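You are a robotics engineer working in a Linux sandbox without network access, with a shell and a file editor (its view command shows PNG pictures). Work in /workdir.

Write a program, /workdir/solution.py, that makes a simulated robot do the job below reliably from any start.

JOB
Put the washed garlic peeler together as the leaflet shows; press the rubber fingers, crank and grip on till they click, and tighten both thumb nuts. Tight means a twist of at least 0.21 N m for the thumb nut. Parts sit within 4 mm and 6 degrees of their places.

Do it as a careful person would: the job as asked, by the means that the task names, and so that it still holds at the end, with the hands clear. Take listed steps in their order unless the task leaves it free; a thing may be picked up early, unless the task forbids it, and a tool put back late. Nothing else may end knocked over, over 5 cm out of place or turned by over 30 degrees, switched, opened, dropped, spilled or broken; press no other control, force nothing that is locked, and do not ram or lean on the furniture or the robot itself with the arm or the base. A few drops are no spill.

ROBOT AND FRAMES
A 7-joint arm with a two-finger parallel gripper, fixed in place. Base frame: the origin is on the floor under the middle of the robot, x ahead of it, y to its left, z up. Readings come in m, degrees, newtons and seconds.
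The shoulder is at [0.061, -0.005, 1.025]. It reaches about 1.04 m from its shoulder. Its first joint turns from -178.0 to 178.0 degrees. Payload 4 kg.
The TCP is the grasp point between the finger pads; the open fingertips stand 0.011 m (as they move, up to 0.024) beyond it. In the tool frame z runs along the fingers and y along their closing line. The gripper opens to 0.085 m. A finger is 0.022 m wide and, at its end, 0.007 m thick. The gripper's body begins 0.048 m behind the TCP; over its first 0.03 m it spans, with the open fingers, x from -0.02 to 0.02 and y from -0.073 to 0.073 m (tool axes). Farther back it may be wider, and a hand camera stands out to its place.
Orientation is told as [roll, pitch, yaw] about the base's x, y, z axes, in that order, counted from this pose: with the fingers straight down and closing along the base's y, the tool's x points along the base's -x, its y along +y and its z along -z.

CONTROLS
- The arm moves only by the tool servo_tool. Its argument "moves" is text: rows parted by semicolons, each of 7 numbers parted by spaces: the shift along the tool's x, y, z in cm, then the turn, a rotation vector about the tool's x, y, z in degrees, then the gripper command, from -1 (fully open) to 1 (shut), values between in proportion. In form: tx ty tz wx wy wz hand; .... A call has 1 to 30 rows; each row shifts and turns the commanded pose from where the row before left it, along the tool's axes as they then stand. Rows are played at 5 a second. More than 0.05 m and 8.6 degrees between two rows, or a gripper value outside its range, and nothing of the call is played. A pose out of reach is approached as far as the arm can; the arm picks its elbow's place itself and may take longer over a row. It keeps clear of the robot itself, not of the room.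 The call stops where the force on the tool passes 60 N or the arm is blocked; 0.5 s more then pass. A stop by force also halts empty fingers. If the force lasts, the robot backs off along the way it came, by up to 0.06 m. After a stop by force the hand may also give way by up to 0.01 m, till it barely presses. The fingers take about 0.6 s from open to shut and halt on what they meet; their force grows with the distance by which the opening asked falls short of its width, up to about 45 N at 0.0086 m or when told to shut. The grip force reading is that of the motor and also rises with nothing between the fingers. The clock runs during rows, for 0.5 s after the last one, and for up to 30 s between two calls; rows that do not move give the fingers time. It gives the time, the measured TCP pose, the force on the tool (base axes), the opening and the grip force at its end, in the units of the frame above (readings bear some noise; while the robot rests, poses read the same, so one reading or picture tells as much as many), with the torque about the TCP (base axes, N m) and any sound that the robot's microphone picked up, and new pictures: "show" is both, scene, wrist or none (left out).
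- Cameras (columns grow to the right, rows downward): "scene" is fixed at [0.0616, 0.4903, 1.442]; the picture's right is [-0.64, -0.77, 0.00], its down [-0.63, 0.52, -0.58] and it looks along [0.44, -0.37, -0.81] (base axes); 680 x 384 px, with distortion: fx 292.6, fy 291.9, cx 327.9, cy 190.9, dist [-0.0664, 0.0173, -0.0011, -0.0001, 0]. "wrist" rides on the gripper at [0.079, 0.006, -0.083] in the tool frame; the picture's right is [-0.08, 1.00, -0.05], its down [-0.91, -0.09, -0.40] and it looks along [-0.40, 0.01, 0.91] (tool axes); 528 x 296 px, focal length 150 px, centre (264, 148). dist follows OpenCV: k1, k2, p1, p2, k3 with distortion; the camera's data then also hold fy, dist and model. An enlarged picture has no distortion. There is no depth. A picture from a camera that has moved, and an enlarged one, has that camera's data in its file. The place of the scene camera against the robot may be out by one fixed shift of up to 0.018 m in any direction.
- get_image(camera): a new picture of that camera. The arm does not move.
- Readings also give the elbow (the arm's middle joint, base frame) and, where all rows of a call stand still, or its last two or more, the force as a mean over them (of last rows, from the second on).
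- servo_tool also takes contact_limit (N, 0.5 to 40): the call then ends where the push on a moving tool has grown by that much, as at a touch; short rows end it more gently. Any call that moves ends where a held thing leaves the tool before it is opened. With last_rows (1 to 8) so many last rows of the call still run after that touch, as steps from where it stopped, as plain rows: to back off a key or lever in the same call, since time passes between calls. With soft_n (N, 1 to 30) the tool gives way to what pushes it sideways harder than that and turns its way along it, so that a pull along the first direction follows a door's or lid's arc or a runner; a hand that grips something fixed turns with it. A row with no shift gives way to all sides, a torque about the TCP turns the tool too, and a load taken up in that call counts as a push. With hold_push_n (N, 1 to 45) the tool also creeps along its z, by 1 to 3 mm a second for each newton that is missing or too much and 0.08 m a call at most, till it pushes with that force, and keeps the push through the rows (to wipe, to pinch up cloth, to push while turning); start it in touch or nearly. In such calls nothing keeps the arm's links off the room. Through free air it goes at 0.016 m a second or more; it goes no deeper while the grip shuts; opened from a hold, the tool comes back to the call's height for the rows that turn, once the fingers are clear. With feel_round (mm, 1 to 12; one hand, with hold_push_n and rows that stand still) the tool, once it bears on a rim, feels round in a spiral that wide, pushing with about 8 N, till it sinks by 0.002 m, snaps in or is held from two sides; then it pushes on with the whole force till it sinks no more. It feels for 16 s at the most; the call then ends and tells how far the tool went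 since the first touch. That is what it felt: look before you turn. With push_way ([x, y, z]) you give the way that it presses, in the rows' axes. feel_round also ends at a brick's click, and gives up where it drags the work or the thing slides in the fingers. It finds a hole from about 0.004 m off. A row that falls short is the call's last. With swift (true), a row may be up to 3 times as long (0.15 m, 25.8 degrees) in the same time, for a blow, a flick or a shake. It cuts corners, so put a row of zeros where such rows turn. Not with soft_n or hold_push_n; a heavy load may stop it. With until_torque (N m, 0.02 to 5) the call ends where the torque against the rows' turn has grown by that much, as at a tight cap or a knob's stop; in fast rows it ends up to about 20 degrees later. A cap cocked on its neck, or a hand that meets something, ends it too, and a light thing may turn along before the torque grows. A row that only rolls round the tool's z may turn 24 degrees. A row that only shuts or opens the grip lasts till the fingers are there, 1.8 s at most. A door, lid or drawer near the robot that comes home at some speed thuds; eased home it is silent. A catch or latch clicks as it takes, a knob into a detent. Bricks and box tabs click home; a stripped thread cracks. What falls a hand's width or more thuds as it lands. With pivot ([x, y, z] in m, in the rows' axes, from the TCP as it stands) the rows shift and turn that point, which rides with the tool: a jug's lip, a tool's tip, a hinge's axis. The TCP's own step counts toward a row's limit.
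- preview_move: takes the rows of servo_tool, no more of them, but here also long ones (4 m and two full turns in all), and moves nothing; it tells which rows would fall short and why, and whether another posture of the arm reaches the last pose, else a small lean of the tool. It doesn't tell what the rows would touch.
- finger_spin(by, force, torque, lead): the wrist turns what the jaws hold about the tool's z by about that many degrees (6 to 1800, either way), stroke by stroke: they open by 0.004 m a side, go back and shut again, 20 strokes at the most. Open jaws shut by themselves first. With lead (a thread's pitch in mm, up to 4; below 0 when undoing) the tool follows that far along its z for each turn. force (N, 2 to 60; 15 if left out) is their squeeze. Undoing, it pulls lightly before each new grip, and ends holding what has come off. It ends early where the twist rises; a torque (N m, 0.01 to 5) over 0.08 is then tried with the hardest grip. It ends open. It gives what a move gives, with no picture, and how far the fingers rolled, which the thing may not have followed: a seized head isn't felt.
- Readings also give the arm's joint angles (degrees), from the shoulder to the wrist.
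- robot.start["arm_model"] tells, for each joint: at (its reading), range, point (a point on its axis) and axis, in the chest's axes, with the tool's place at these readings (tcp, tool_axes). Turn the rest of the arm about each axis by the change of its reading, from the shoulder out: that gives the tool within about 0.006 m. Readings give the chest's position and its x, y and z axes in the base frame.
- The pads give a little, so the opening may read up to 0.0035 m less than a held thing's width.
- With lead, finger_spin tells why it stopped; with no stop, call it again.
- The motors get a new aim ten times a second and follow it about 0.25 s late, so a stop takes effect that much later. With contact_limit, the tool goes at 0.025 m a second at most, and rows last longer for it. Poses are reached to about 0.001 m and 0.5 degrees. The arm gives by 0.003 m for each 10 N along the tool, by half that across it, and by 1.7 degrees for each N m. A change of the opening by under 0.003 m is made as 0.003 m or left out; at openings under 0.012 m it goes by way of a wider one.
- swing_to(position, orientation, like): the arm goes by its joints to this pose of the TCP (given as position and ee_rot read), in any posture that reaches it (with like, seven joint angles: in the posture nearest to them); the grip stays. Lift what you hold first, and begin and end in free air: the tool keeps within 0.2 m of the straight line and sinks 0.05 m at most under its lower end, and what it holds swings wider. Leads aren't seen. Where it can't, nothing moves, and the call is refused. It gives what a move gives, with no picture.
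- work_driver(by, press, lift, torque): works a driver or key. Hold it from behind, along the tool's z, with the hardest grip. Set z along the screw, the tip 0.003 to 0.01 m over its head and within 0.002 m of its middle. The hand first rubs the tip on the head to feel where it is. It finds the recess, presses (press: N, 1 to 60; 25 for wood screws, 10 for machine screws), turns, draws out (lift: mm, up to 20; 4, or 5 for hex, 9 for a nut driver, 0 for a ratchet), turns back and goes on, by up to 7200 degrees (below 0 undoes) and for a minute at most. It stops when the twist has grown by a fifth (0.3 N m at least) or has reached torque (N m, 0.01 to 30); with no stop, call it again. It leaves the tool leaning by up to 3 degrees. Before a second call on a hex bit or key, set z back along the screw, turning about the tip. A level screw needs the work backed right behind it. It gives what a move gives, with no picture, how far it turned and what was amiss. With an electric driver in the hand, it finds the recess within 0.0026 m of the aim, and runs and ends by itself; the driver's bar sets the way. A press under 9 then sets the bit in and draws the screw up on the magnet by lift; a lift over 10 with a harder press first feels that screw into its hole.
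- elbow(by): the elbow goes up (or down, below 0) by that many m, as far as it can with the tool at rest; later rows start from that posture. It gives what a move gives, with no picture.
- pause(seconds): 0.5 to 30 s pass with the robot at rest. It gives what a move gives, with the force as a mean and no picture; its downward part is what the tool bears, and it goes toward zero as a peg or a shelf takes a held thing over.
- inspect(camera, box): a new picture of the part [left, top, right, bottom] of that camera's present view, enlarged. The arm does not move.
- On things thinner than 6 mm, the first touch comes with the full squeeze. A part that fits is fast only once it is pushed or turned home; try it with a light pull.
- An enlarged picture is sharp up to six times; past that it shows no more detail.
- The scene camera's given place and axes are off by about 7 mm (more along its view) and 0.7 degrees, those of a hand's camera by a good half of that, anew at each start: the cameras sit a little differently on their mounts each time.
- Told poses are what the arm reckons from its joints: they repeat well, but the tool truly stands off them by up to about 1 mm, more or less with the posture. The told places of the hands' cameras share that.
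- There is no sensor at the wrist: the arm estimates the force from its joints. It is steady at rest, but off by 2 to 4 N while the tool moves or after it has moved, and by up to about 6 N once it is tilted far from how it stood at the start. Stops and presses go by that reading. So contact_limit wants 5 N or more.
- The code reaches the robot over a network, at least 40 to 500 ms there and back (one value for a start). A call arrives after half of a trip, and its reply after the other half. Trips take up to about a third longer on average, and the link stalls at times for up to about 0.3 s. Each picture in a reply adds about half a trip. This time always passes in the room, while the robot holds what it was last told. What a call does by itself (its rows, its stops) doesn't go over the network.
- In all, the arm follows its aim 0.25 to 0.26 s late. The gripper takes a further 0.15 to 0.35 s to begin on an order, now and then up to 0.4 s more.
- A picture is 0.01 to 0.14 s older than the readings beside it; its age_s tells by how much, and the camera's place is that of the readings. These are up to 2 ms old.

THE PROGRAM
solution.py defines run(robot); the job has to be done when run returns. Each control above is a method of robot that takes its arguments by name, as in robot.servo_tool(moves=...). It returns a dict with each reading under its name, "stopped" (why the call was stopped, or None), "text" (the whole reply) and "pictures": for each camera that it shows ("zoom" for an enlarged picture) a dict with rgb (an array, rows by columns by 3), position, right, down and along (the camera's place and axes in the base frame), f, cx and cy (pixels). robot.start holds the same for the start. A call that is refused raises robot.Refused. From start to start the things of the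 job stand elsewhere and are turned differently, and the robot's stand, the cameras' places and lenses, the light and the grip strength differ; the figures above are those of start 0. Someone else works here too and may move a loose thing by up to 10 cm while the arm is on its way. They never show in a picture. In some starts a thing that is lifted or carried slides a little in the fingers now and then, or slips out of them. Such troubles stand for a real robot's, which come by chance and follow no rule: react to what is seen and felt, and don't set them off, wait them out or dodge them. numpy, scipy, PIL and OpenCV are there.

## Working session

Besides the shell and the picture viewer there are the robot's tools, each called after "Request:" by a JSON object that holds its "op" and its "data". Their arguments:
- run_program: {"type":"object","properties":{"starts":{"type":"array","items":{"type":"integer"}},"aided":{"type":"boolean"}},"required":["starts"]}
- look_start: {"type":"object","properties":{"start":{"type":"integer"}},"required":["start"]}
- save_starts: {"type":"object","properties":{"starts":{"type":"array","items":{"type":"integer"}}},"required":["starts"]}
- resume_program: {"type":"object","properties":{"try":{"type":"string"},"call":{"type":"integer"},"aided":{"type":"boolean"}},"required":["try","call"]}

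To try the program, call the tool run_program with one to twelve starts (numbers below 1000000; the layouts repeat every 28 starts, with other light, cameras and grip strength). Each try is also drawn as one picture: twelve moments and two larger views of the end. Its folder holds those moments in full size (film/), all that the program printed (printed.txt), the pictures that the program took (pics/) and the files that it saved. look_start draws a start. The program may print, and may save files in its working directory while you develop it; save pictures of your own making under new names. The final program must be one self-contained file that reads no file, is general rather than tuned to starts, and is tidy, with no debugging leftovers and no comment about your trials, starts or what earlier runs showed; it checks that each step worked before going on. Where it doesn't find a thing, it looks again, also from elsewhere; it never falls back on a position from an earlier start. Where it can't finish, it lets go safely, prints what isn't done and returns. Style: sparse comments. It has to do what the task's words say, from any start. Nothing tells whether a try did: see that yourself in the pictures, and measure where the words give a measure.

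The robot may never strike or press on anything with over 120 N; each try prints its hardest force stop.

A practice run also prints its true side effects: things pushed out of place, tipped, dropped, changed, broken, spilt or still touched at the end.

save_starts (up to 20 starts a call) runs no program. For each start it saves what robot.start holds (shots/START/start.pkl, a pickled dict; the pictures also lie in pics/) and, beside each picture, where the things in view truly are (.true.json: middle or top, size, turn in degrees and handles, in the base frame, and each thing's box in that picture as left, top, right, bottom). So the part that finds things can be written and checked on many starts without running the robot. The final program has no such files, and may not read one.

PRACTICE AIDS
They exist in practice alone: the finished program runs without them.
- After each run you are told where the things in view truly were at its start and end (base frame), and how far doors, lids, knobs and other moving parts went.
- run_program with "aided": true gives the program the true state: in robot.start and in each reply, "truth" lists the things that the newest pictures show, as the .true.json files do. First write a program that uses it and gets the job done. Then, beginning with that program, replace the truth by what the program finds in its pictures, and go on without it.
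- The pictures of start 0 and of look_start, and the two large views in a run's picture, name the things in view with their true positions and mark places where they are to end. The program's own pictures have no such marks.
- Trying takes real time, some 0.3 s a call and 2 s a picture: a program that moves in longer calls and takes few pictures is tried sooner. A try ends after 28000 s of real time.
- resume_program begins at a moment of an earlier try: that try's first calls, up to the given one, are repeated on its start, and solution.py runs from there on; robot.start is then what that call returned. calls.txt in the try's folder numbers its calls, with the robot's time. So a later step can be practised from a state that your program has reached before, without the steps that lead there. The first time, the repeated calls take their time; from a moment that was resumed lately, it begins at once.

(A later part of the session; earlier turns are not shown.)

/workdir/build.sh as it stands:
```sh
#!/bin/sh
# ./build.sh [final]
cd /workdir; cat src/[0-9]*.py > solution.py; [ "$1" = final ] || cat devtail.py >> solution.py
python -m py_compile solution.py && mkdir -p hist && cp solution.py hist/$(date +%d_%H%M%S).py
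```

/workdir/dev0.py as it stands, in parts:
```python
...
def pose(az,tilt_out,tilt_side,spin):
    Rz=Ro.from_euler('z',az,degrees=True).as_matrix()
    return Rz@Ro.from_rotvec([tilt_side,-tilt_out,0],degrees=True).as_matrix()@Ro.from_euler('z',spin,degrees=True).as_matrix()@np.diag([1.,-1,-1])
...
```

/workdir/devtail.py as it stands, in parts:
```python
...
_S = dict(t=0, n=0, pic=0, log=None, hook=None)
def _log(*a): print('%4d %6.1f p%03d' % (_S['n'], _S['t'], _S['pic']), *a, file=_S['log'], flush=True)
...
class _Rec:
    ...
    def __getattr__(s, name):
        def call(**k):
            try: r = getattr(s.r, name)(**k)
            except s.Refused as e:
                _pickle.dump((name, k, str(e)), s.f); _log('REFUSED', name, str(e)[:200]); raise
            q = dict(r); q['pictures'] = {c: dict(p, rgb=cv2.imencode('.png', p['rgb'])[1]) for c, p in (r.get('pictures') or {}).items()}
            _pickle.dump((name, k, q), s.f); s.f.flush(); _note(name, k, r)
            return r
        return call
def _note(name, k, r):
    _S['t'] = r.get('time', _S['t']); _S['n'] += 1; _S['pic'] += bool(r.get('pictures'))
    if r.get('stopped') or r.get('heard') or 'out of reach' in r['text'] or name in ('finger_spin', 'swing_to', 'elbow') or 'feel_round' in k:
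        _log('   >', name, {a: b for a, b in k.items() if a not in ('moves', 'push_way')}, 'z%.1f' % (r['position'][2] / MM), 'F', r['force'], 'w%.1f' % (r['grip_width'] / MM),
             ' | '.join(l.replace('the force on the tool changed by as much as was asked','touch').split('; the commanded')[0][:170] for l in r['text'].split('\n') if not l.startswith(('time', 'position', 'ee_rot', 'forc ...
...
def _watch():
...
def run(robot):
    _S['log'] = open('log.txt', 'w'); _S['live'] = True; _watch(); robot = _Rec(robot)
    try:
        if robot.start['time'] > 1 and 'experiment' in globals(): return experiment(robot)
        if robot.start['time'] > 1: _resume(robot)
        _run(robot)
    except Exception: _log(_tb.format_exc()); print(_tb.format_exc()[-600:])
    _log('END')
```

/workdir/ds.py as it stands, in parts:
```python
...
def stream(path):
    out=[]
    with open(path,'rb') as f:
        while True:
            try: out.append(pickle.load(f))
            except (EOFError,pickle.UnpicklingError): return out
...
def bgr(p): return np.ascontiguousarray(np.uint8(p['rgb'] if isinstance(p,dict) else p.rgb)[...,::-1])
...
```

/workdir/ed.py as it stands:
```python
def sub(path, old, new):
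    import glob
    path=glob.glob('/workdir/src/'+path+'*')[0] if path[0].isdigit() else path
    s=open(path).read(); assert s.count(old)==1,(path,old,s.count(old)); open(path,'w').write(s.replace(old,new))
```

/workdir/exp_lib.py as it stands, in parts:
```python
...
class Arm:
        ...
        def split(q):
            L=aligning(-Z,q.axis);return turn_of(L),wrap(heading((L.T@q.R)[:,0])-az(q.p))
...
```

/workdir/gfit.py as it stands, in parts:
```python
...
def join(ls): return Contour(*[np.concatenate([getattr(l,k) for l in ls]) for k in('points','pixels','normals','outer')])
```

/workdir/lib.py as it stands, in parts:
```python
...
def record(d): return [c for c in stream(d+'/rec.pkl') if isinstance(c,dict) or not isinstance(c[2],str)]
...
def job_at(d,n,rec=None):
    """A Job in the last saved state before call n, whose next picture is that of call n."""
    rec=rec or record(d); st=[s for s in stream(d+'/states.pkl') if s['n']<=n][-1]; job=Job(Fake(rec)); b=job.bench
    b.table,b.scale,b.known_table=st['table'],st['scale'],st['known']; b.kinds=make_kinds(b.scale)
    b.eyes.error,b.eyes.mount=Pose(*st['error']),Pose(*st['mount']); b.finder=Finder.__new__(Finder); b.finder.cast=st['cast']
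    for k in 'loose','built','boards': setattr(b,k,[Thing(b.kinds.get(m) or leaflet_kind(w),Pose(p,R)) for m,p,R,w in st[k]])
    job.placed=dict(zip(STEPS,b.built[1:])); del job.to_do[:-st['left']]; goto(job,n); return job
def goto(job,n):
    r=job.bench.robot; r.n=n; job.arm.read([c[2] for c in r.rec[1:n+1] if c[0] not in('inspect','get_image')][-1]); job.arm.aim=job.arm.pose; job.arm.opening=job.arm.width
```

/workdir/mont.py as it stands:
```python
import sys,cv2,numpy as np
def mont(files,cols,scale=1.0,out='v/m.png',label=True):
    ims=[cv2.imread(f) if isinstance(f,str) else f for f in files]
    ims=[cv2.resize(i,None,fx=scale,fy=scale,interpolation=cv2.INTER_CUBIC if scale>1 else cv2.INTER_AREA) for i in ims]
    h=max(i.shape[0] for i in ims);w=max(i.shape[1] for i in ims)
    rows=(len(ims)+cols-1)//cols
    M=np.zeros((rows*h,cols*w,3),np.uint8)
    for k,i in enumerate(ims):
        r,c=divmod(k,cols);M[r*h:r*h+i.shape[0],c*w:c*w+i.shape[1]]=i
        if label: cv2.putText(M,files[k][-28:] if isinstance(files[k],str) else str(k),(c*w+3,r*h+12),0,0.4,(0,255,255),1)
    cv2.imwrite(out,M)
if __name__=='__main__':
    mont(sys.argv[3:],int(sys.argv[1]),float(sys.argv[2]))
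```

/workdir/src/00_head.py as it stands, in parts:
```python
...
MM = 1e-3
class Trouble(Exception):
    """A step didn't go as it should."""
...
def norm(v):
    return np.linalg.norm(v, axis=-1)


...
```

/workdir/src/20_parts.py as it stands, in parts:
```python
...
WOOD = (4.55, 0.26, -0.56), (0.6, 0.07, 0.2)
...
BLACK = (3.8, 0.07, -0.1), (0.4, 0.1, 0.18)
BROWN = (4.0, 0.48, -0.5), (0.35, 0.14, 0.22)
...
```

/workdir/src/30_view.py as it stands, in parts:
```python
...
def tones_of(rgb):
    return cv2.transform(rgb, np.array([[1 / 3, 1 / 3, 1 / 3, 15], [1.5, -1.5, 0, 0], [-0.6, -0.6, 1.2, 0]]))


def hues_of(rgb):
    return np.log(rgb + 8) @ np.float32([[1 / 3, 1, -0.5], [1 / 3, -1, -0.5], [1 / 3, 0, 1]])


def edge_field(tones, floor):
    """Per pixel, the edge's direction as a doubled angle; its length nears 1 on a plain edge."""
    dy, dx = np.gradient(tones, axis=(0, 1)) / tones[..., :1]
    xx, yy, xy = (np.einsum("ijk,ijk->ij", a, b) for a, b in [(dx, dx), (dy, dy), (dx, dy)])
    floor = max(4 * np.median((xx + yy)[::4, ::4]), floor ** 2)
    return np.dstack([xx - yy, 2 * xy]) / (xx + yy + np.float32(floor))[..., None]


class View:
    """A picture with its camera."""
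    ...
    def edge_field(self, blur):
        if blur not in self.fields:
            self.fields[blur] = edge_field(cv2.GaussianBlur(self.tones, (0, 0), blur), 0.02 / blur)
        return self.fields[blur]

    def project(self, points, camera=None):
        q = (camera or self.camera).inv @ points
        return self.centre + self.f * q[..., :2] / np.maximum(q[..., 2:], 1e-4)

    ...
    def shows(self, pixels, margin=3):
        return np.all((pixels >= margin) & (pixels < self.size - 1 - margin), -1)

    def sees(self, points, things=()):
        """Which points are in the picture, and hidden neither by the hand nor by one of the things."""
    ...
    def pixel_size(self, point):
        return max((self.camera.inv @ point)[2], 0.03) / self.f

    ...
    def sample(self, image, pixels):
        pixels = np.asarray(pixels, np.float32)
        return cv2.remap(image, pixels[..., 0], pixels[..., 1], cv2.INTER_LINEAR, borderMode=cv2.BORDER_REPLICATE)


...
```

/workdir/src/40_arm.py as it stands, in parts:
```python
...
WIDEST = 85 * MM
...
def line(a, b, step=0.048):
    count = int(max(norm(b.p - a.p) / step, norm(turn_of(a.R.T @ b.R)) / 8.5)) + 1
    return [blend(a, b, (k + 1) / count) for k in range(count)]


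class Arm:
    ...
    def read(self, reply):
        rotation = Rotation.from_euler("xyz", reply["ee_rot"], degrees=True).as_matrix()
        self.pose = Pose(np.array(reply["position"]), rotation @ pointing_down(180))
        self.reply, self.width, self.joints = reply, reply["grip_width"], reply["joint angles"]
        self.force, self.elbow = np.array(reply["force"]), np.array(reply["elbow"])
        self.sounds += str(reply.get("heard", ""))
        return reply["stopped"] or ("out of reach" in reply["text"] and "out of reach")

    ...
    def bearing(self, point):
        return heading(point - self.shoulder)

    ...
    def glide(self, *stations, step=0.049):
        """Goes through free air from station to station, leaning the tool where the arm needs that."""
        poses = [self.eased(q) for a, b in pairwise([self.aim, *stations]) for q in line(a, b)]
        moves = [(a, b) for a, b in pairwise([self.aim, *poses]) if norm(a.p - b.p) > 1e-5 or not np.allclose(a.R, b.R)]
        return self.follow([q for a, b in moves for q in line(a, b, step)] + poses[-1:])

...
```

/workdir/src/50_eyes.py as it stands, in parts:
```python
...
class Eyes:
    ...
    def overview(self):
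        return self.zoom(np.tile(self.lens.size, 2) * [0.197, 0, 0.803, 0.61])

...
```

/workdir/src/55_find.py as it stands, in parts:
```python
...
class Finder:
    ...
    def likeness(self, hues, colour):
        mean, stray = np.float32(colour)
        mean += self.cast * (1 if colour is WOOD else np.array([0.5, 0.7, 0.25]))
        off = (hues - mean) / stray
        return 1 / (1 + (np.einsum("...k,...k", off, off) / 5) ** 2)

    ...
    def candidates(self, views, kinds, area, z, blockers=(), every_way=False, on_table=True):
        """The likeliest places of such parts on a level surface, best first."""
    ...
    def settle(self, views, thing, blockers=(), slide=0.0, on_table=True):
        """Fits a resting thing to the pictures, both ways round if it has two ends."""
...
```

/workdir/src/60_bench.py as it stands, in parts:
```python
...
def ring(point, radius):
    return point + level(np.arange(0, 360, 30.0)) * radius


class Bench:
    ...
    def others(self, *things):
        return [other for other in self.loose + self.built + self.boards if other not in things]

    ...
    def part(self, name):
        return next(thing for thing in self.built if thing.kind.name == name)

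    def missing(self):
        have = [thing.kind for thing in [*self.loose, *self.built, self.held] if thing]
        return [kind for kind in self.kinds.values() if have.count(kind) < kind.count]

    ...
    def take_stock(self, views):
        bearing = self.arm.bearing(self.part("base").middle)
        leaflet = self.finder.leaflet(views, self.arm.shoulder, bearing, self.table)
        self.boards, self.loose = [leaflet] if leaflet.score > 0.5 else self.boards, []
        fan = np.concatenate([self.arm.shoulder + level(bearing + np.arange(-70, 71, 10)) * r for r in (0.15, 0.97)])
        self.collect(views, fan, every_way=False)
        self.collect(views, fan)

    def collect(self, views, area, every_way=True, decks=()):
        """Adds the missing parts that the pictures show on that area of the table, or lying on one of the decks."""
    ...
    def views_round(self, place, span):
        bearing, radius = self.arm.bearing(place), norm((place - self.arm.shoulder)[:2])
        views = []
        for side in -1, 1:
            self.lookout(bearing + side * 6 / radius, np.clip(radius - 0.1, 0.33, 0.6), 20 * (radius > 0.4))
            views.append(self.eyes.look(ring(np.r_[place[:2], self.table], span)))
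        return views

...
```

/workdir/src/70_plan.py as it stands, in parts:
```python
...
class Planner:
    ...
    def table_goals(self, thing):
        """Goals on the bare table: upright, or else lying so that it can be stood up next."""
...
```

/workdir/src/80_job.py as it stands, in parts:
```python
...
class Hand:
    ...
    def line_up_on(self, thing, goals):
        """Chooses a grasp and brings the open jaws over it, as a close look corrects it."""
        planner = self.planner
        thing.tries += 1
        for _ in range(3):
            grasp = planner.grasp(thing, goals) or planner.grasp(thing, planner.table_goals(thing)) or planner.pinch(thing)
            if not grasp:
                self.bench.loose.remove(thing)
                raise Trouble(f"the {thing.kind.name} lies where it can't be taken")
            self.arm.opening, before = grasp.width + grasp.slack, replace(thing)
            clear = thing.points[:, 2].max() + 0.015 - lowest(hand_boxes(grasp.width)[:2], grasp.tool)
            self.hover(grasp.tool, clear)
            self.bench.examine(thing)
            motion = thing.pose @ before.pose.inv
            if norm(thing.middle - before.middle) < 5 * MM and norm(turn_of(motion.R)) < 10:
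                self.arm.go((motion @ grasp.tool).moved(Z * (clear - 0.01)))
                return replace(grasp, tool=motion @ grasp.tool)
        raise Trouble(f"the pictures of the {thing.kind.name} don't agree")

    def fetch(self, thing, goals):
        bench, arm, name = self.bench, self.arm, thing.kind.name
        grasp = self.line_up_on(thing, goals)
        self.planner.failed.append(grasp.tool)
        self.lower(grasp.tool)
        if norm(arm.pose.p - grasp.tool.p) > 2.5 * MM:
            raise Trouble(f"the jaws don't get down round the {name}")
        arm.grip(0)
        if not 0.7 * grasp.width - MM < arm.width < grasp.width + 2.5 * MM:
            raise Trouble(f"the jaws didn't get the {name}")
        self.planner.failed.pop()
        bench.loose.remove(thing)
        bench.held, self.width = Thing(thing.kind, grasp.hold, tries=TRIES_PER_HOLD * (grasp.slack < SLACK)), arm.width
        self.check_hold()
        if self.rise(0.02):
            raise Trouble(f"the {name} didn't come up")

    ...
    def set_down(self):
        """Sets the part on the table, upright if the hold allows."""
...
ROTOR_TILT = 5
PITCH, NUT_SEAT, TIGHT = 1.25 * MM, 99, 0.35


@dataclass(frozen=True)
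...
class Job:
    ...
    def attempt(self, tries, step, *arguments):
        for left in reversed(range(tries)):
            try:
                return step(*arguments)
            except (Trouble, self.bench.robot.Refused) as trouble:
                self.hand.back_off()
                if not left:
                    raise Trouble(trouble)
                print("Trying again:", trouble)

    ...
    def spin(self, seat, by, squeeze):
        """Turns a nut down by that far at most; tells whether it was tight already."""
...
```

```bash
cd /workdir && grep -E "take_stock|search|TROUBLE|candidates" runs/026_start171/log.txt | cut -c1-420 | head -40; cat sp.py; cat ds.py | head -40
```

```text
  31   47.3 p019 candidates grip[ 922 -286  746] tilt90 s0.25, grip[650   0 750] tilt0 s0.17, grip[505 865 750] tilt180 s0.15, grip[652  -6 750] tilt180 s0.14, grip[506 858 746] tilt90 s0.11
  31   47.3 p019 take_stock stopper[536 173 745] tilt0 s0.95, lid[621 -26 745] tilt0 s0.94, collar[109 403 739] tilt0 s0.91, finger[469 166 741] tilt90 s0.89, rotor[727 182 784] tilt0 s0.88, finger[253 518 741] tilt90 s0.88, finger[337 154 741] tilt90 s0.87, finger[373 140 741] tilt90 s0.86, finger[424 198 741] tilt90 s0.85, drum[326 350 769] tilt0 s0.83, nut[383 725 740] tilt0 s0.82, crank[856  -3 743] tilt0 s0.80, 
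  35   66.6 p021 candidates grip[367 266 750] tilt180 s0.34, grip[321 573 746] tilt90 s0.22, grip[521 194 746] tilt90 s0.21, grip[319 573 750] tilt0 s0.16, grip[431 320 746] tilt90 s0.14
  39   73.8 p023 candidates grip[532 173 750] tilt0 s0.29, grip[345 384 750] tilt0 s0.25, grip[342 386 750] tilt180 s0.25, grip[535 167 750] tilt180 s0.23, grip[347 381 746] tilt90 s0.18
  39   73.8 p023 candidates grip[564 416 759] tilt90 s0.16, grip[423 326 759] tilt90 s0.15, grip[618 386 759] tilt90 s0.12, grip[416 329 763] tilt180 s0.11, grip[416 328 763] tilt0 s0.10
  51   95.6 p029 candidates grip[590 430 750] tilt180 s0.35, grip[652  -4 750] tilt0 s0.22, grip[652  -5 750] tilt180 s0.21, grip[521 852 746] tilt90 s0.14, grip[244  -4 750] tilt0 s0.13
  51   95.6 p029 take_stock stopper[535 173 745] tilt0 s0.96, lid[621 -26 745] tilt0 s0.94, finger[337 154 741] tilt90 s0.90, rotor[727 182 784] tilt0 s0.89, finger[470 166 741] tilt90 s0.88, finger[373 140 741] tilt90 s0.88, collar[109 403 739] tilt0 s0.87, finger[253 518 741] tilt90 s0.87, nut[383 725 740] tilt0 s0.86, bush[590 430 742] tilt0 s0.86, finger[424 198 741] tilt90 s0.85, crank[857  -3 743] tilt0 s0.84, 
  63  122.7 p035 take_stock stopper[535 173 745] tilt0 s0.94, lid[621 -27 745] tilt0 s0.93, rotor[727 182 784] tilt0 s0.90, finger[253 518 741] tilt90 s0.89, finger[469 166 741] tilt90 s0.88, nut[383 725 740] tilt0 s0.87, nut[368 266 740] tilt0 s0.85, finger[373 140 741] tilt90 s0.84, collar[108 404 739] tilt0 s0.84, finger[424 198 741] tilt90 s0.83, drum[326 350 769] tilt0 s0.83, finger[337 154 741] tilt90 s0.83, fi
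  63  122.7 p035 search missing []
  87  172.6 p043 TROUBLE the collar isn't where it was seen
  92  180.1 p045 candidates collar[125 462 739] tilt0 s0.90, collar[124 461 744] tilt90 s0.57, collar[-172  557  744] tilt90 s0.25, collar[369 268 739] tilt0 s0.19, collar[355 145 739] tilt0 s0.06
  92  180.1 p045 search missing []
 695 1580.3 p166 candidates grip[921 200 746] tilt90 s0.76, grip[917 196 750] tilt180 s0.49, grip[916 196 750] tilt0 s0.47, grip[678 408 750] tilt180 s0.22, grip[682 402 746] tilt90 s0.17
# sp.py RUN cols scale call...   montage of the pictures taken at (or last before) these calls (numbers as in log.txt)
from ds import *
d=glob.glob('runs/'+sys.argv[1])[0];rec=[c for c in stream(d+'/rec.pkl') if isinstance(c,dict) or not isinstance(c[2],str)]
P={n:list(r[2]['pictures'].values())[0]['rgb'] for n,r in enumerate(rec) if n and isinstance(r[2],dict) and r[2]['pictures']}
out=[]
for a in sys.argv[4:]:
    if '-' in a: x,y=map(int,a.split('-'));out+=[n for n in P if x<=n<=y]
    else: out.append(max(n for n in P if n<=int(a)))
ims=[]
for n in out:
    im=np.ascontiguousarray(cv2.imdecode(P[n],1)[...,::-1]);cv2.putText(im,str(n),(4,30),0,1,(0,255,255),2);ims.append(im)
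mont(ims,int(sys.argv[2]),float(sys.argv[3]),label=False)
import pickle,glob,sys,time,json,os
import numpy as np,cv2
from mont import mont
np.set_printoptions(precision=2,suppress=True,linewidth=200)
RUNS=[d for d in sorted(glob.glob('runs/010_*')+glob.glob('runs/013_*')) if not d.endswith('105')]
def stream(path):
    out=[]
    with open(path,'rb') as f:
        while True:
            try: out.append(pickle.load(f))
            except (EOFError,pickle.UnpicklingError): return out
def load(d):
    o=stream(d+'/data.pkl');start,o=o[0],o[1:];truth=[]
    for t in start['truth']+[t for x in o for t in x['truth'] or []]:
        if all(np.linalg.norm(np.subtract(t['centre'],u['centre']))>.01 for u in truth): truth.append(t)
    return start,o,truth
def bgr(p): return np.ascontiguousarray(np.uint8(p['rgb'] if isinstance(p,dict) else p.rgb)[...,::-1])
def draw(view,lines,k=1,im=None):
    if im is None: im=cv2.resize(bgr(view),None,fx=k,fy=k,interpolation=cv2.INTER_CUBIC)
    for l in lines:
        for u,o in zip(l.pixels,l.outer): cv2.circle(im,tuple(np.round(((u+.5)*k-.5)*16).astype(int)),10,(0,255,0) if o else (255,0,255),-1,cv2.LINE_AA,4)
    return im
```

```bash
cd /workdir && export OMP_NUM_THREADS=1 && cat > t_far.py <<'E'
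from lib import *
d='runs/026_start171';rec=record(d);job=job_at(d,90,rec);b=job.bench
ims=[]
P=np.array([.921,.2,.746])
for n,r in enumerate(rec[:64]):
    if n and r[0]=='inspect' and r[1]['box'][1]==0 and r[1]['box'][0]==104:
        p=r[2]['pictures']['zoom'];v=View(dict(p,rgb=cv2.imdecode(p['rgb'],1)),b.eyes.error);u=v.project(P)
        if v.shows(u):
            im=bgr(v);x,y=u.astype(int);im=cv2.copyMakeBorder(im,50,50,50,50,0)[y:y+100,x:x+100];im=cv2.resize(im,None,fx=3,fy=3,interpolation=cv2.INTER_CUBIC);cv2.putText(im,str(n),(4,30),0,1,(0,255,255),2);ims.append(im);print(n,u,v.size,v.pixel_size(P))
mont(ims,5,1,label=False)
E
python t_far.py
```

```text
12 [213.19  55.77] [528 296] 0.001761707408756326
15 [449.63 103.79] [528 296] 0.0017769413663226573
47 [183.02  56.35] [528 296] 0.0017399009194445083
49 [491.7  124.54] [528 296] 0.0017571894606440838
59 [331.24  61.78] [528 296] 0.0017312939666600624
61 [488.62 124.4 ] [528 296] 0.0017656480600502236
```

View /workdir/v/m.png

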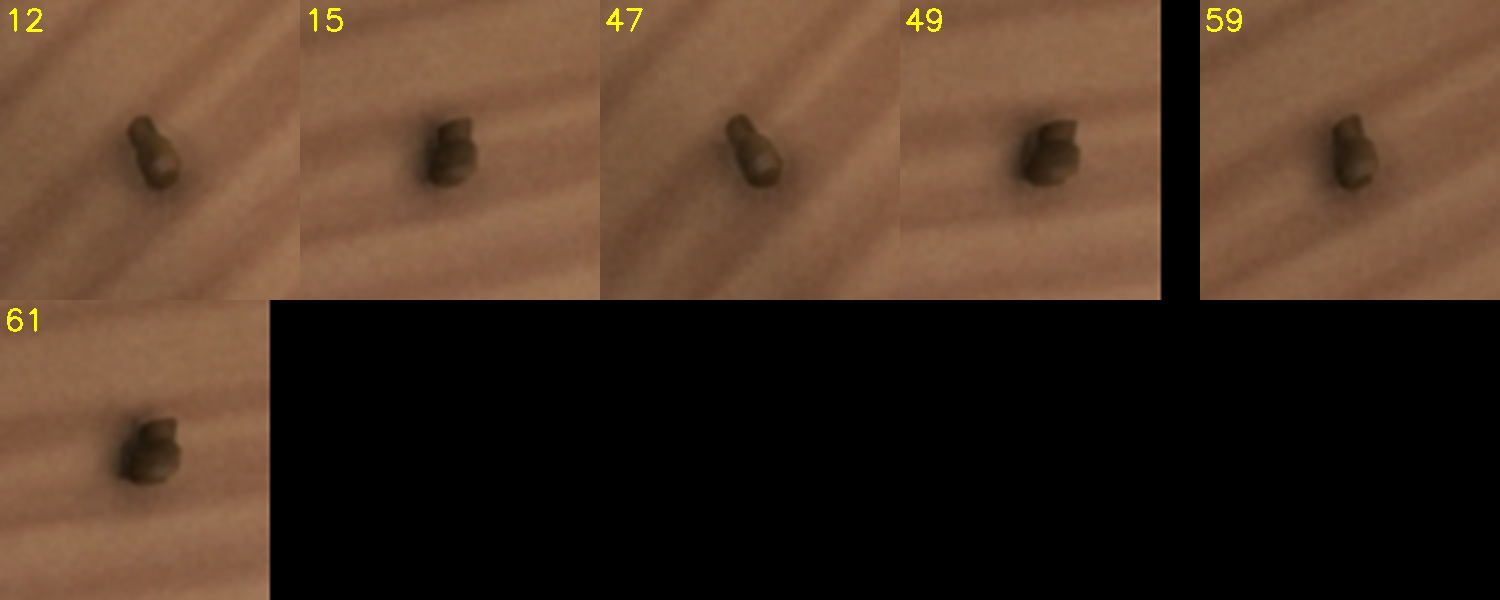

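```bash
cd /workdir && export OMP_NUM_THREADS=1 && cat > t_far.py <<'E'
from lib import *
d='runs/026_start171';rec=record(d);job=job_at(d,90,rec);b=job.bench
P=np.array([.921,.2,.746]);V=[]
for n,r in enumerate(rec[:32]):
    if n and r[0]=='inspect' and r[1]['box'][1]==0 and r[1]['box'][0]==104:
        goto(job,n);v=b.eyes.overview();V.append(v);u=v.project(P)
        if v.shows(u):
            h=hues_of(v.sample(v.rgb,u[None,None]))[0,0];print(n,h,b.finder.likeness(h,BROWN),b.finder.likeness(h,BLACK),v.sees(P[None],b.built+b.boards))
print(b.finder.cast,b.boards[0].pose.p,b.boards[0].pose.yaw,b.arm.bearing(b.part('base').middle),b.arm.shoulder)
g=[t for t in b.loose if t.kind.name=='grip'][0]
print(g.middle,b.finder.settle(V,g,b.built+b.boards).score)
for t in b.finder.candidates(V,[g.kind],ring(P,.1),b.table,b.built+b.boards,True)[:3]: print(t.middle,t.score,t.pose.tilt)
E
python t_far.py; cat t_col.py | head -30
```

```text
12 [ 3.83  0.38 -0.7 ] 0.8186249 0.061665308 [ True]
15 [ 3.77  0.31 -0.6 ] 0.7243514 0.13739799 [ True]
[0.02 0.06 0.12] [0.64 0.46 0.73] -40.72531061198542 37.9441630305582 [0.06 0.   1.02]
[0.92 0.21 0.75] 0.545986808453053
[0.92 0.2  0.75] 0.5426967736429744 89.93950312520683
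[0.91 0.21 0.75] 0.26359787429846215 1.2438311222880673e-07
[0.91 0.19 0.75] 0.23191895741267857 1.4984776599647457e-07
from t_cal2 import *
CAL=pickle.load(open('cal2.pkl','rb'))
SP={'skin pan':(40,3),'thrust collar':(8.3,12),'rotor':(48,4),'peeler lid':(60,6),'brass bush':(10,17),'feed stopper':(8,24),'rubber finger':(3,8),'thumb nut':(9,14),'peeler base':(50,14),'peeler drum':(60,50)}
rows={}
for d in RUNS:
    st,o,T=load(d);Ep,ER,bp,bR,s=CAL[d];V=views(st,o,'survey',Pose(Ep,ER))
    for t in T:
        if t['name']=='leaflet': print(d,t)
        r,h=SP.get(t['name'],(3,13) if 'grip' in t['name'] else (3,6))
        if t['name']=='leaflet': continue
        c=np.r_[t['centre'][:2],bp[2]]
        cs=[];ws=[]
        for v in V:
            u=v.project(c+(level(np.arange(0,360,20))*r+Z*h)*s);w=v.project(c+level(np.arange(0,360,10))*(max(t['size'])/2+.02))
            if v.shows(u).all():
                cs.append(np.median(v.sample(v.smooth,u[None])[0],0));ws.append(np.median(v.sample(v.smooth,w[None])[0],0))
        if cs: rows.setdefault(t['name'],[]).append((d,np.mean(cs,0),np.mean(ws,0),len(cs)))
        else: print('unseen',d,t)
pickle.dump(rows,open('col.pkl','wb'))
im=np.zeros((len(rows)*50,len(RUNS)*44+120,3),np.uint8)
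for i,(n,L) in enumerate(rows.items()):
    cv2.putText(im,n,(2,i*50+25),0,.4,(255,255,255))
    for d,c,w,k in L:
        j=RUNS.index(d);im[i*50:i*50+50,120+j*44:164+j*44]=w[::-1];im[i*50+10:i*50+40,128+j*44:156+j*44]=c[::-1]
    C=np.log(np.array([x[1] for x in L])+8);W=np.log(np.array([x[2] for x in L])+8)
    f=lambda C:np.c_[C.mean(1),C[:,0]-C[:,1],C[:,2]-C[:,:2].mean(1)]
    print('%-14s'%n,len(L),'abs',f(C).mean(0),f(C).std(0),'rel wood',f(C-W).mean(0),f(C-W).std(0),'min views',min(x[3] for x in L))
print('wood',f(W).mean(0),f(W).std(0))
cv2.imwrite('v/m.png',im)
```

```bash
cd /workdir && export OMP_NUM_THREADS=1 && cat slips.py && python slips.py '02[3-6]*' | cut -c1-200 | tail -40
```

```text
import re,glob,sys
for f in sorted(glob.glob('runs/%s/log.txt'%sys.argv[1])):
    L=open(f).read().split('\n'); name=None; nf=0
    for i,l in enumerate(L):
        m=re.search(r'check_hold (\w+)',l)
        if m: name=m[1]
        if ' fetch ' in l: nf+=1; t0=float(l.split()[1]); at=[x for x in L[:i] if 'examine' in x][-1].split('examine ')[1]
        if 'TROUBLE' in l and ('left the tool' in l or 'slipped' in l or "come up" in l):
            nxt=[x for x in L[i:] if 'examine '+name in x or 'candidates' in x][:1]
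            print(f[5:-8],name,'fetch#',nf,'dt %.1f'%(float(l.split()[1])-t0),at,'->',re.search(r'z\d+',L[i-1]) and re.search(r'z\d+',L[i-1])[0],nxt and nxt[0][28:66])
025_start156 finger fetch# 11 dt 3.8 finger[408  97 753] tilt90 s0.91 -> z826 finger[452  94 753] tilt90 s0.89, fing
025_start160 finger fetch# 23 dt 2.2 finger[672 598 746] tilt90 s0.90 -> z940 finger[728 651 746] tilt90 s0.93, fing
025_start162 finger fetch# 22 dt 1.6 finger[632 227 755] tilt0 s0.98 -> z799 finger[654 227 747] tilt90 s0.85, fing
025_start162 finger fetch# 32 dt 3.4 finger[301 363 754] tilt0 s0.98 -> z799 finger[302 362 754] tilt0 s0.95, finge
025_start163 collar fetch# 2 dt 2.6 collar[359 -14 748] tilt0 s0.56 -> z922 collar[ 388 -102  753] tilt90 s0.72, c
025_start163 crank fetch# 25 dt 23.5 crank[ 735 -323  752] tilt0 s0.92 -> z794 crank[ 562 -247  752] tilt0 s0.82, cra
025_start164 lid fetch# 19 dt 1.5 lid[577  85 754] tilt0 s0.97 -> z940 lid[564  59 754] tilt0 s0.96, lid[580 
025_start164 bush fetch# 21 dt 0.7 bush[ 558 -112  751] tilt0 s0.93 -> z805 bush[ 562 -117  751] tilt0 s0.79, bush
026_start160 lid fetch# 20 dt 1.6 lid[382  20 750] tilt0 s0.96 -> z979 lid[267  26 751] tilt0 s0.94, lid[307 
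026_start165 finger fetch# 10 dt 1.8 finger[ 662 -147  752] tilt90 s0.92 -> z824 finger[662 -65 759] tilt0 s0.97, finge
026_start166 finger fetch# 17 dt 2.4 finger[333 462 754] tilt0 s0.98 -> z939 finger[366 443 753] tilt0 s0.96, finge
026_start166 drum fetch# 19 dt 1.9 drum[628 146 775] tilt0 s0.83 -> z1031 drum[686 206 776] tilt0 s0.75, drum[78
026_start166 bush fetch# 22 dt 3.2 bush[436 629 747] tilt0 s0.94 -> z959 bush[326 382 751] tilt90 s0.70, bush[3
026_start167 lid fetch# 18 dt 1.4 lid[525 191 749] tilt0 s0.87 -> z900 lid[529 206 749] tilt0 s0.95, lid[479 
026_start167 bush fetch# 20 dt 1.9 bush[105 569 745] tilt0 s0.89 -> z937 bush[147 541 745] tilt180 s0.84, bush[
026_start167 bush fetch# 22 dt 1.6 bush[166 548 749] tilt90 s0.91 -> z954 bush[181 547 745] tilt0 s0.86, bush[18
026_start172 pan fetch# 1 dt 1.9 pan[ 380 -557  744] tilt0 s0.86 -> z913 pan[ 396 -494  744] tilt0 s0.85, pan[ 
026_start172 nut fetch# 25 dt 2.3 nut[293  69 740] tilt0 s0.79 -> z933 nut[415  24 740] tilt180 s0.77, nut[41
026_start172 nut fetch# 26 dt 2.0 nut[414  24 737] tilt0 s0.80 -> z845 nut[419  11 740] tilt0 s0.78, nut[419 
```

```bash
cd /workdir && grep -h -B1 -A2 "TROUBLE.*left the tool" runs/026_start172/log.txt | cut -c1-260; grep -n "step" src/40_arm.py src/60_bench.py | cut -c1-170
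```

```text
  41   61.5 p022    > servo_tool {} z913.5 F [2.1, 0.4, -0.1] w0.0 heard: thud | stopped in row 6: the held thing left the tool
  41   61.5 p022 TROUBLE the arm was stopped on its way: stopped in row 6: the held thing left the tool; the commanded pose is now the measured one
  46   67.2 p024 candidates pan[ 396 -494  744] tilt0 s0.85, pan[ 362 -464  744] tilt0 s0.09, pan[ 418 -211  744] tilt0 s0.03
  46   67.2 p024 search missing []
--
 585  856.2 p141    > servo_tool {} z933.4 F [-0.4, -1.6, 0.4] w0.0 heard: thud | stopped in row 8: the held thing left the tool
 585  856.2 p141 TROUBLE the arm was stopped on its way: stopped in row 8: the held thing left the tool; the commanded pose is now the measured one
 590  861.4 p143 candidates nut[415  24 740] tilt180 s0.77, nut[415  24 740] tilt0 s0.76, nut[414  20 746] tilt90 s0.47, nut[ 519 -249  740] tilt180 s0.20, nut[ 518 -246  740] tilt0 s0.19
 590  861.4 p143 candidates nut[422  19 754] tilt0 s0.31, nut[422  21 754] tilt180 s0.30, nut[422  15 760] tilt90 s0.25, nut[430 -39 760] tilt90 s0.22, nut[572  10 760] tilt90 s0.22
--
 686 1041.0 p168    > servo_tool {} z845.4 F [-0.3, -1.4, -1.1] w0.0 stopped in row 8: the held thing left the tool
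 686 1041.0 p168 TROUBLE the arm was stopped on its way: stopped in row 8: the held thing left the tool; the commanded pose is now the measured one
 691 1046.1 p170 candidates nut[419  11 740] tilt0 s0.78, nut[419  11 740] tilt180 s0.78, nut[423   6 746] tilt90 s0.41, nut[ 519 -247  740] tilt180 s0.21, nut[ 518 -246  740] tilt0 s0.19
 691 1046.1 p170 candidates nut[421  11 754] tilt0 s0.63, nut[426  11 754] tilt180 s0.30, nut[427   8 760] tilt90 s0.24, nut[572   9 760] tilt90 s0.23, nut[551   7 760] tilt90 s0.21
src/40_arm.py:22:def line(a, b, step=0.048):
src/40_arm.py:23:    count = int(max(norm(b.p - a.p) / step, norm(turn_of(a.R.T @ b.R)) / 8.5)) + 1
src/40_arm.py:56:        steps = [a.inv @ b for a, b in zip([self.aim, *poses], poses)]
src/40_arm.py:57:        return "; ".join(" ".join(f"{v:.4f}" for v in [*s.p * 100, *turn_of(s.R), grip]) for s in steps)
src/40_arm.py:69:    def go(self, goal, step=0.048, **options):
src/40_arm.py:70:        return self.follow(line(self.aim, goal, step), **options)
src/40_arm.py:146:    def glide(self, *stations, step=0.049):
src/40_arm.py:150:        return self.follow([q for a, b in moves for q in line(a, b, step)] + poses[-1:])
src/60_bench.py:51:            stop = arm.glide(*arm.crossing(goal, height), step=0.025 if self.held else 0.049)
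```

```bash
cd /workdir && export OMP_NUM_THREADS=1 && cat > e1.py <<'E'
from ed import sub
sub('60', ", step=0.025 if self.held else 0.049)", ")")
sub('40', "def glide(self, *stations, step=0.049):", "def glide(self, *stations):")
sub('40', "line(a, b, step)] + poses[-1:])", "line(a, b, 0.049)] + poses[-1:])")
sub('60', "missing, fixed, found = self.missing(), self.built + self.boards, []", "missing, found = self.missing(), []")
sub('60', "area, z, fixed, every_way,", "area, z, self.others(), every_way,")
sub('55', """    return norm((a.middle - b.middle)[:2]) < 0.7 * max(a.kind.radius, b.kind.radius, 20 * MM)
""", '''    """Whether two things claim the same place; a small one may well lie on or in a big one."""
    small, big = sorted([a.kind.radius, b.kind.radius])
    return norm((a.middle - b.middle)[:2]) < 0.7 * max(big, 20 * MM) and (small > SMALL or big < BIG)
''')
sub('55', "CELL = 2 * MM\n", "CELL = 2 * MM\nSMALL, BIG = 0.03, 0.047\n")
sub('60', "t.kind.radius < 0.03 and", "t.kind.radius < SMALL and")
sub('60', """        if norm((place - base)[:2]) > 0.15:
            self.collect(self.views_round(place, 0.2), ring(place, 0.3))
""", """        if norm((place - base)[:2]) > 0.15:
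            self.collect(self.views_round(place, 0.2), ring(place, 0.3), decks=self.loose)
""")
sub('60', "decks=[thing for thing in self.built if thing.kind.deck])", "decks=self.loose + self.built)")
sub('60', """        surfaces = [(area, self.table)] + [(ring(t.middle, t.kind.radius), t.pose.p[2] + t.kind.deck) for t in decks]
        for area, z in surfaces if missing else ():
""", """        raised = [(ring(t.middle, t.kind.radius), t.pose.p[2] + t.kind.deck) for t in decks if t.kind.deck]
        for area, z in [(area, self.table), *raised] if missing else ():
""")
sub('80', '''        """Turns a nut down by that far at most; tells whether it was tight already."""''',
 '''        """Turns a nut down by that far at most; gives 1 if it came tight, 2 if it was so already, else 0."""''')
sub('80', '''        return rolled < 45 and "torque asked for" in stop or bool(slips_at) and float(slips_at[1]) > 0.27
''', '''        tight = float(slips_at[1]) > 0.26 if slips_at else "torque asked for" in stop
        return tight * (1 + (rolled < 45))

    def tighten(self, nuts):
        """Tightening one nut may ease the other, so they are tried in turn till both have held again."""
        proof = dict.fromkeys(nuts, 0)
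        for nut in nuts * 7:
            tight = self.spin(nut, 3 * MM, 35)
            proof[nut] = tight and proof[nut] + tight
            if min(proof.values()) >= 3:
                return
        raise Trouble("a nut doesn't come tight")
''')
sub('80', '''            if not any(map(all, pairwise(self.spin(nut, 3 * MM, 35) for nut in nuts * 7))):
                raise Trouble("a nut doesn't come tight")
''', '''            self.tighten(nuts)
''')
E
python e1.py; grep -h "finger_spin" runs/02[56]*/log.txt | grep -o "stopped.*" | sort | uniq -c | sort -rn | head -20; cat > t_far.py <<'E'
from lib import *
for d in sorted(glob.glob('runs/026_*'))[int(sys.argv[1])::2]:
    rec=record(d);job=job_at(d,90,rec);b=job.bench;V=[];old=list(b.loose);b.built=b.built[:1]
    for n,r in enumerate(rec[:40]):
        if n and r[0]=='inspect' and r[1]['box'][1]==0 and r[1]['box'][0]==104 and len(V)<6:
            goto(job,n);V.append(b.eyes.overview())
    t=time.time();b.take_stock(V);print(d,'%.1f'%(time.time()-t),[k.name for k in b.missing()],[(t.kind.name,round(t.score,2)) for t in b.loose if t.score<.6],[(t.kind.name,t.middle) for t in b.loose if not any(o.kind is t.kind and norm(o.middle-t.middle)<.01 for o in old) and t.kind.name!='pan'])
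E
(python t_far.py 0 & python t_far.py 1; wait)
```

```text
     88 stopped: the twist at the wrist rose to the torque asked for
      1 stopped: it turns too hard, or the strokes slip, at about 0.29 N m
runs/026_start155 7.6 [] [] [('collar', array([0.34, 0.51, 0.74]))]
runs/026_start162 7.0 [] [] [('collar', array([0.84, 0.23, 0.75]))]
runs/026_start166 6.9 [] [] [('collar', array([0.35, 0.36, 0.74]))]
runs/026_start168 8.3 [] [('grip', np.float64(0.43))] [('collar', array([0.35, 0.45, 0.74]))]
runs/026_start170 7.4 [] [] [('collar', array([0.25, 0.69, 0.74]))]
runs/026_start172 6.1 [] [] [('collar', array([0.44, 0.24, 0.74]))]
runs/026_start154 7.1 [] [] [('collar', array([0.6 , 0.43, 0.74]))]
runs/026_start160 7.0 [] [('bush', np.float64(0.59))] [('collar', array([0.38, 0.68, 0.74]))]
runs/026_start165 6.1 [] [] [('collar', array([0.42, 0.28, 0.75]))]
runs/026_start167 7.0 [] [] [('rotor', array([0.17, 0.43, 0.79])), ('collar', array([0.39, 0.58, 0.74]))]
runs/026_start169 8.9 ['grip'] [] [('collar', array([0.52, 0.53, 0.75]))]
runs/026_start171 8.5 ['grip'] [] [('collar', array([0.11, 0.4 , 0.74]))]
```

```bash
cd /workdir && export OMP_NUM_THREADS=1 && cat > t_far2.py <<'E'
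from lib import *
import re
ims=[]
for d in sorted(glob.glob('runs/02[56]_*')):
    log=open(d+'/log.txt').read();m=re.findall(r'examine grip\[ *(-?\d+) +(-?\d+) +(\d+)',log)
    if not m: continue
    P=np.array(m[0],float)*MM
    rec=record(d);job=job_at(d,90,rec);b=job.bench;V=[];b.built=b.built[:1]
    for n,r in enumerate(rec[:40]):
        if n and r[0]=='inspect' and r[1]['box'][1]==0 and r[1]['box'][0]==104 and len(V)<6:
            goto(job,n);V.append(b.eyes.overview())
    t=b.finder.candidates(V,[b.kinds['grip']],ring(P,.04),b.table,b.built+b.boards)[0]
    H=[hues_of(v.sample(v.rgb,v.project(t.middle+.6*(t.points-t.middle))[None]))[0].mean(0) for v in V if v.shows(v.project(P))]
    W=[np.median(hues_of(v.sample(v.rgb,v.project(ring(t.middle,.035))[None]))[0],0) for v in V if v.shows(v.project(P))]
    if not H: print(d,'unseen',P,norm((P-b.arm.shoulder)[:2]),b.arm.bearing(P)-b.arm.bearing(b.built[0].middle));continue
    print(d[5:],'r%.2f'%norm((P-b.arm.shoulder)[:2]),len(H),'s%.2f'%t.score,np.mean(H,0),'wood',np.mean(W,0),'cast',b.finder.cast,'%.2f'%b.finder.likeness(np.mean(H,0),BROWN),'%.2f'%b.finder.likeness(np.mean(W,0),WOOD),'%.2f'%b.finder.likeness(np.mean(W,0),BROWN))
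E
python t_far2.py
```

```text
025_start150 r0.71 3 s0.77 [ 4.15  0.43 -0.43] wood [ 4.84  0.33 -0.55] cast [ 0.16  0.08 -0.02] 0.98 1.00 0.35
025_start156 r0.66 2 s0.81 [ 3.71  0.4  -0.47] wood [ 4.43  0.22 -0.56] cast [-0.13 -0.05 -0.01] 0.99 1.00 0.53
025_start157 r0.42 2 s0.77 [ 4.02  0.34 -0.55] wood [ 4.65  0.38 -0.38] cast [0.11 0.11 0.19] 0.79 1.00 0.54
025_start158 r0.30 3 s0.77 [ 4.1   0.38 -0.51] wood [ 4.75  0.28 -0.42] cast [0.09 0.04 0.09] 0.97 1.00 0.36
025_start159 r0.33 3 s0.82 [ 4.05  0.25 -0.39] wood [ 4.65  0.16 -0.5 ] cast [-0.05 -0.1  -0.02] 0.91 1.00 0.34
025_start161 r0.73 3 s0.85 [ 4.26  0.34 -0.4 ] wood [ 4.67  0.16 -0.47] cast [ 0.14 -0.1   0.08] 0.98 1.00 0.39
025_start163 r0.65 4 s0.75 [ 3.92  0.35 -0.52] wood [ 4.31  0.32 -0.26] cast [-0.14  0.05  0.31] 0.90 1.00 0.64
025_start164 r0.64 5 s0.81 [ 4.03  0.36 -0.44] wood [ 4.5   0.2  -0.72] cast [-0.05 -0.06 -0.14] 0.99 1.00 0.43
026_start154 r0.89 2 s0.80 [ 4.27  0.42 -0.44] wood [ 4.71  0.25 -0.46] cast [ 0.13 -0.02  0.11] 0.99 1.00 0.42
026_start155 r0.46 2 s0.79 [ 4.03  0.33 -0.44] wood [ 4.3   0.29 -0.38] cast [-0.18  0.02  0.18] 0.91 1.00 0.68
026_start160 r0.64 3 s0.87 [ 4.13  0.3  -0.26] wood [ 4.62  0.27 -0.75] cast [ 0.11 -0.   -0.18] 0.69 1.00 0.43
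026_start162 r0.69 4 s0.81 [ 4.16  0.39 -0.5 ] wood [ 4.79  0.3  -0.3 ] cast [0.21 0.04 0.25] 0.97 1.00 0.37
026_start165 r0.74 2 s0.87 [ 4.07  0.45 -0.42] wood [ 4.69  0.38 -0.5 ] cast [0.01 0.13 0.02] 0.97 1.00 0.44
026_start167 r0.78 2 s0.83 [ 3.66  0.25 -0.51] wood [ 4.48  0.05 -0.54] cast [-0.08 -0.21  0.04] 0.96 1.00 0.39
026_start168 r0.82 2 s0.58 [ 3.85  0.39 -0.63] wood [ 4.63  0.36 -0.5 ] cast [0.05 0.11 0.06] 0.86 1.00 0.52
026_start169 r0.85 2 s0.86 [ 3.86  0.25 -0.38] wood [ 4.46  0.28 -0.46] cast [0.05 0.   0.13] 0.73 1.00 0.65
026_start170 r0.73 3 s0.60 [ 3.76  0.33 -0.35] wood [ 4.23  0.31 -0.38] cast [-0.22  0.06  0.18] 0.83 1.00 0.69
026_start171 r0.88 2 s0.53 [ 3.81  0.31 -0.58] wood [ 4.58  0.32 -0.46] cast [0.02 0.06 0.12] 0.77 1.00 0.54
026_start172 r0.52 4 s0.62 [ 3.89  0.29 -0.36] wood [ 4.61  0.2  -0.29] cast [-0.11 -0.04  0.25] 0.93 1.00 0.33
```

```bash
cd /workdir && export OMP_NUM_THREADS=1 && cat > e1.py <<'E'
from ed import sub
sub('20', "BROWN = (4.0, 0.48, -0.5)", "BROWN = (4.0, 0.4, -0.5)")
sub('55', """                hues = hues_of(rgb)
                layers += (mask * shown)[..., None] * np.dstack([
                    edge_field(tones_of(rgb), 0.035), self.likeness(hues, kind.colour), self.likeness(hues, WOOD)])
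""", """                like, wood = (self.likeness(hues_of(rgb), colour) for colour in (kind.colour, WOOD))
                layers += (mask * shown)[..., None] * np.dstack([edge_field(tones_of(rgb), 0.035), like * (1 - wood ** 2), wood])
""")
sub('55', "for _ in range(kind.count + 2):", "for _ in range(kind.count + 2 + 3 // len(kinds)):")
E
python e1.py; cat > t_far.py <<'E'
from lib import *
for d in sorted(glob.glob('runs/02[56]_*')+glob.glob('runs/016_*'))[int(sys.argv[1])::2]:
    rec=record(d);job=job_at(d,next(iter(stream(d+'/states.pkl')))['n'],rec);b=job.bench;V=[];old=list(b.loose);b.built=b.built[:1]
    for n,r in enumerate(rec[:40]):
        if n and r[0]=='inspect' and r[1]['box'][1]==0 and r[1]['box'][0]==104 and len(V)<6:
            goto(job,n);V.append(b.eyes.overview())
    t=time.time();b.take_stock(V);print(d[5:],'%.1f'%(time.time()-t),[k.name for k in b.missing()],['%s %.2f'%(t.kind.name,t.score) for t in b.loose if t.score<.6],[(t.kind.name,t.middle) for t in b.loose if not any(o.kind is t.kind and norm(o.middle-t.middle)<.01 for o in old)])
E
(python t_far.py 0 & python t_far.py 1; wait) 2>&1 | grep -v "\[\] \[\] \[\]"
```

```text
016_start146 6.0 [] [] [('grip', array([ 0.69, -0.46,  0.76]))]
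025_start163 6.3 [] ['bush 0.59'] []
026_start160 9.1 [] ['bush 0.59'] []
026_start169 7.5 [] [] [('grip', array([0.84, 0.34, 0.76]))]
026_start171 8.8 [] ['grip 0.57'] [('grip', array([0.92, 0.2 , 0.75]))]
025_start160 8.9 [] ['bush 0.59'] []
026_start168 8.9 [] [] [('grip', array([0.88, 0.09, 0.75]))]
026_start170 9.3 [] ['grip 0.51'] [('grip', array([0.55, 0.07, 0.75]))]
```

```bash
cd /workdir && export OMP_NUM_THREADS=1 && cat > e1.py <<'E'
from ed import sub
sub('80', '''                self.bench.loose.remove(thing)
                raise Trouble(f"the {thing.kind.name} lies where it can't be taken")
''', '''                self.make_room(thing)
                continue
''')
sub('80', '''    def fetch(self, thing, goals):
''', '''    def make_room(self, thing):
        """Moves a big loose part away from a small one that it hems in."""
        near = [t for t in self.bench.loose if t.kind.radius > BIG and norm(t.points - thing.middle).min() < 0.07]
        if thing.kind.radius > BIG or not near:
            self.bench.loose.remove(thing)
            raise Trouble(f"the {thing.kind.name} lies where it can't be taken")
        self.fetch(near[0], self.planner.table_goals(near[0]))
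        self.set_down()

    def fetch(self, thing, goals):
''')
sub('80', "except (Trouble, self.bench.robot.Refused) as trouble:", "except (Trouble, self.bench.robot.Refused, *BAD_DATA) as trouble:")
sub('80', "PITCH, NUT_SEAT, TIGHT = 1.25 * MM, 99, 0.35\n", "PITCH, NUT_SEAT, TIGHT = 1.25 * MM, 99, 0.35\nBAD_DATA = ArithmeticError, IndexError, ValueError, cv2.error\n")
sub('devtail.py', "            try: r = getattr(s.r, name)(**k)\n", "            try: r = _drop(s.r, name, k) or getattr(s.r, name)(**k)\n")
sub('devtail.py', "def _note(name, k, r):", '''STRESS = 1
_rng = np.random.default_rng()
def _drop(robot, name, k):
    if not _S.get('drop') or name != 'servo_tool' or len(k) > 1: return None
    rows = k['moves'].split('; '); n, w = _S['drop']
    if not rows[0].endswith(' 1.0000'): _S['drop'] = None; return None
    if n >= len(rows): _S['drop'] = n - len(rows), w; return None
    _S['drop'] = None; g = '%.3f' % max(-1, 1 - 2 * (w + 7 * MM) / WIDEST)
    rows = rows[:n] + [r.rsplit(' ', 1)[0] + ' ' + g for r in (rows[n:] + ['0 0 0 0 0 0 0'] * 3)[:2]]
    robot.servo_tool(moves='; '.join(rows)); r = robot.servo_tool(moves='0 0 0 0 0 0 1')
    _log('INJECTED DROP w%.1f' % (r['grip_width'] / MM))
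    return dict(r, stopped='the held thing left the tool') if r['grip_width'] < w / 2 else r
def _stress(name, L, r):
    if name == 'Hand.fetch':
        _S['drop'] = (int(_rng.integers(1, 12)), L['arm'].width) if _rng.random() < (0.12 if L['name'] == 'finger' else 0.35) else None
def _note(name, k, r):''')
sub('devtail.py', "_S['live'] = True; _watch();", "_S['live'] = True; _S['hook'] = STRESS and _stress; _watch();")
E
python e1.py; ./build.sh
```

```text
(no output)
```

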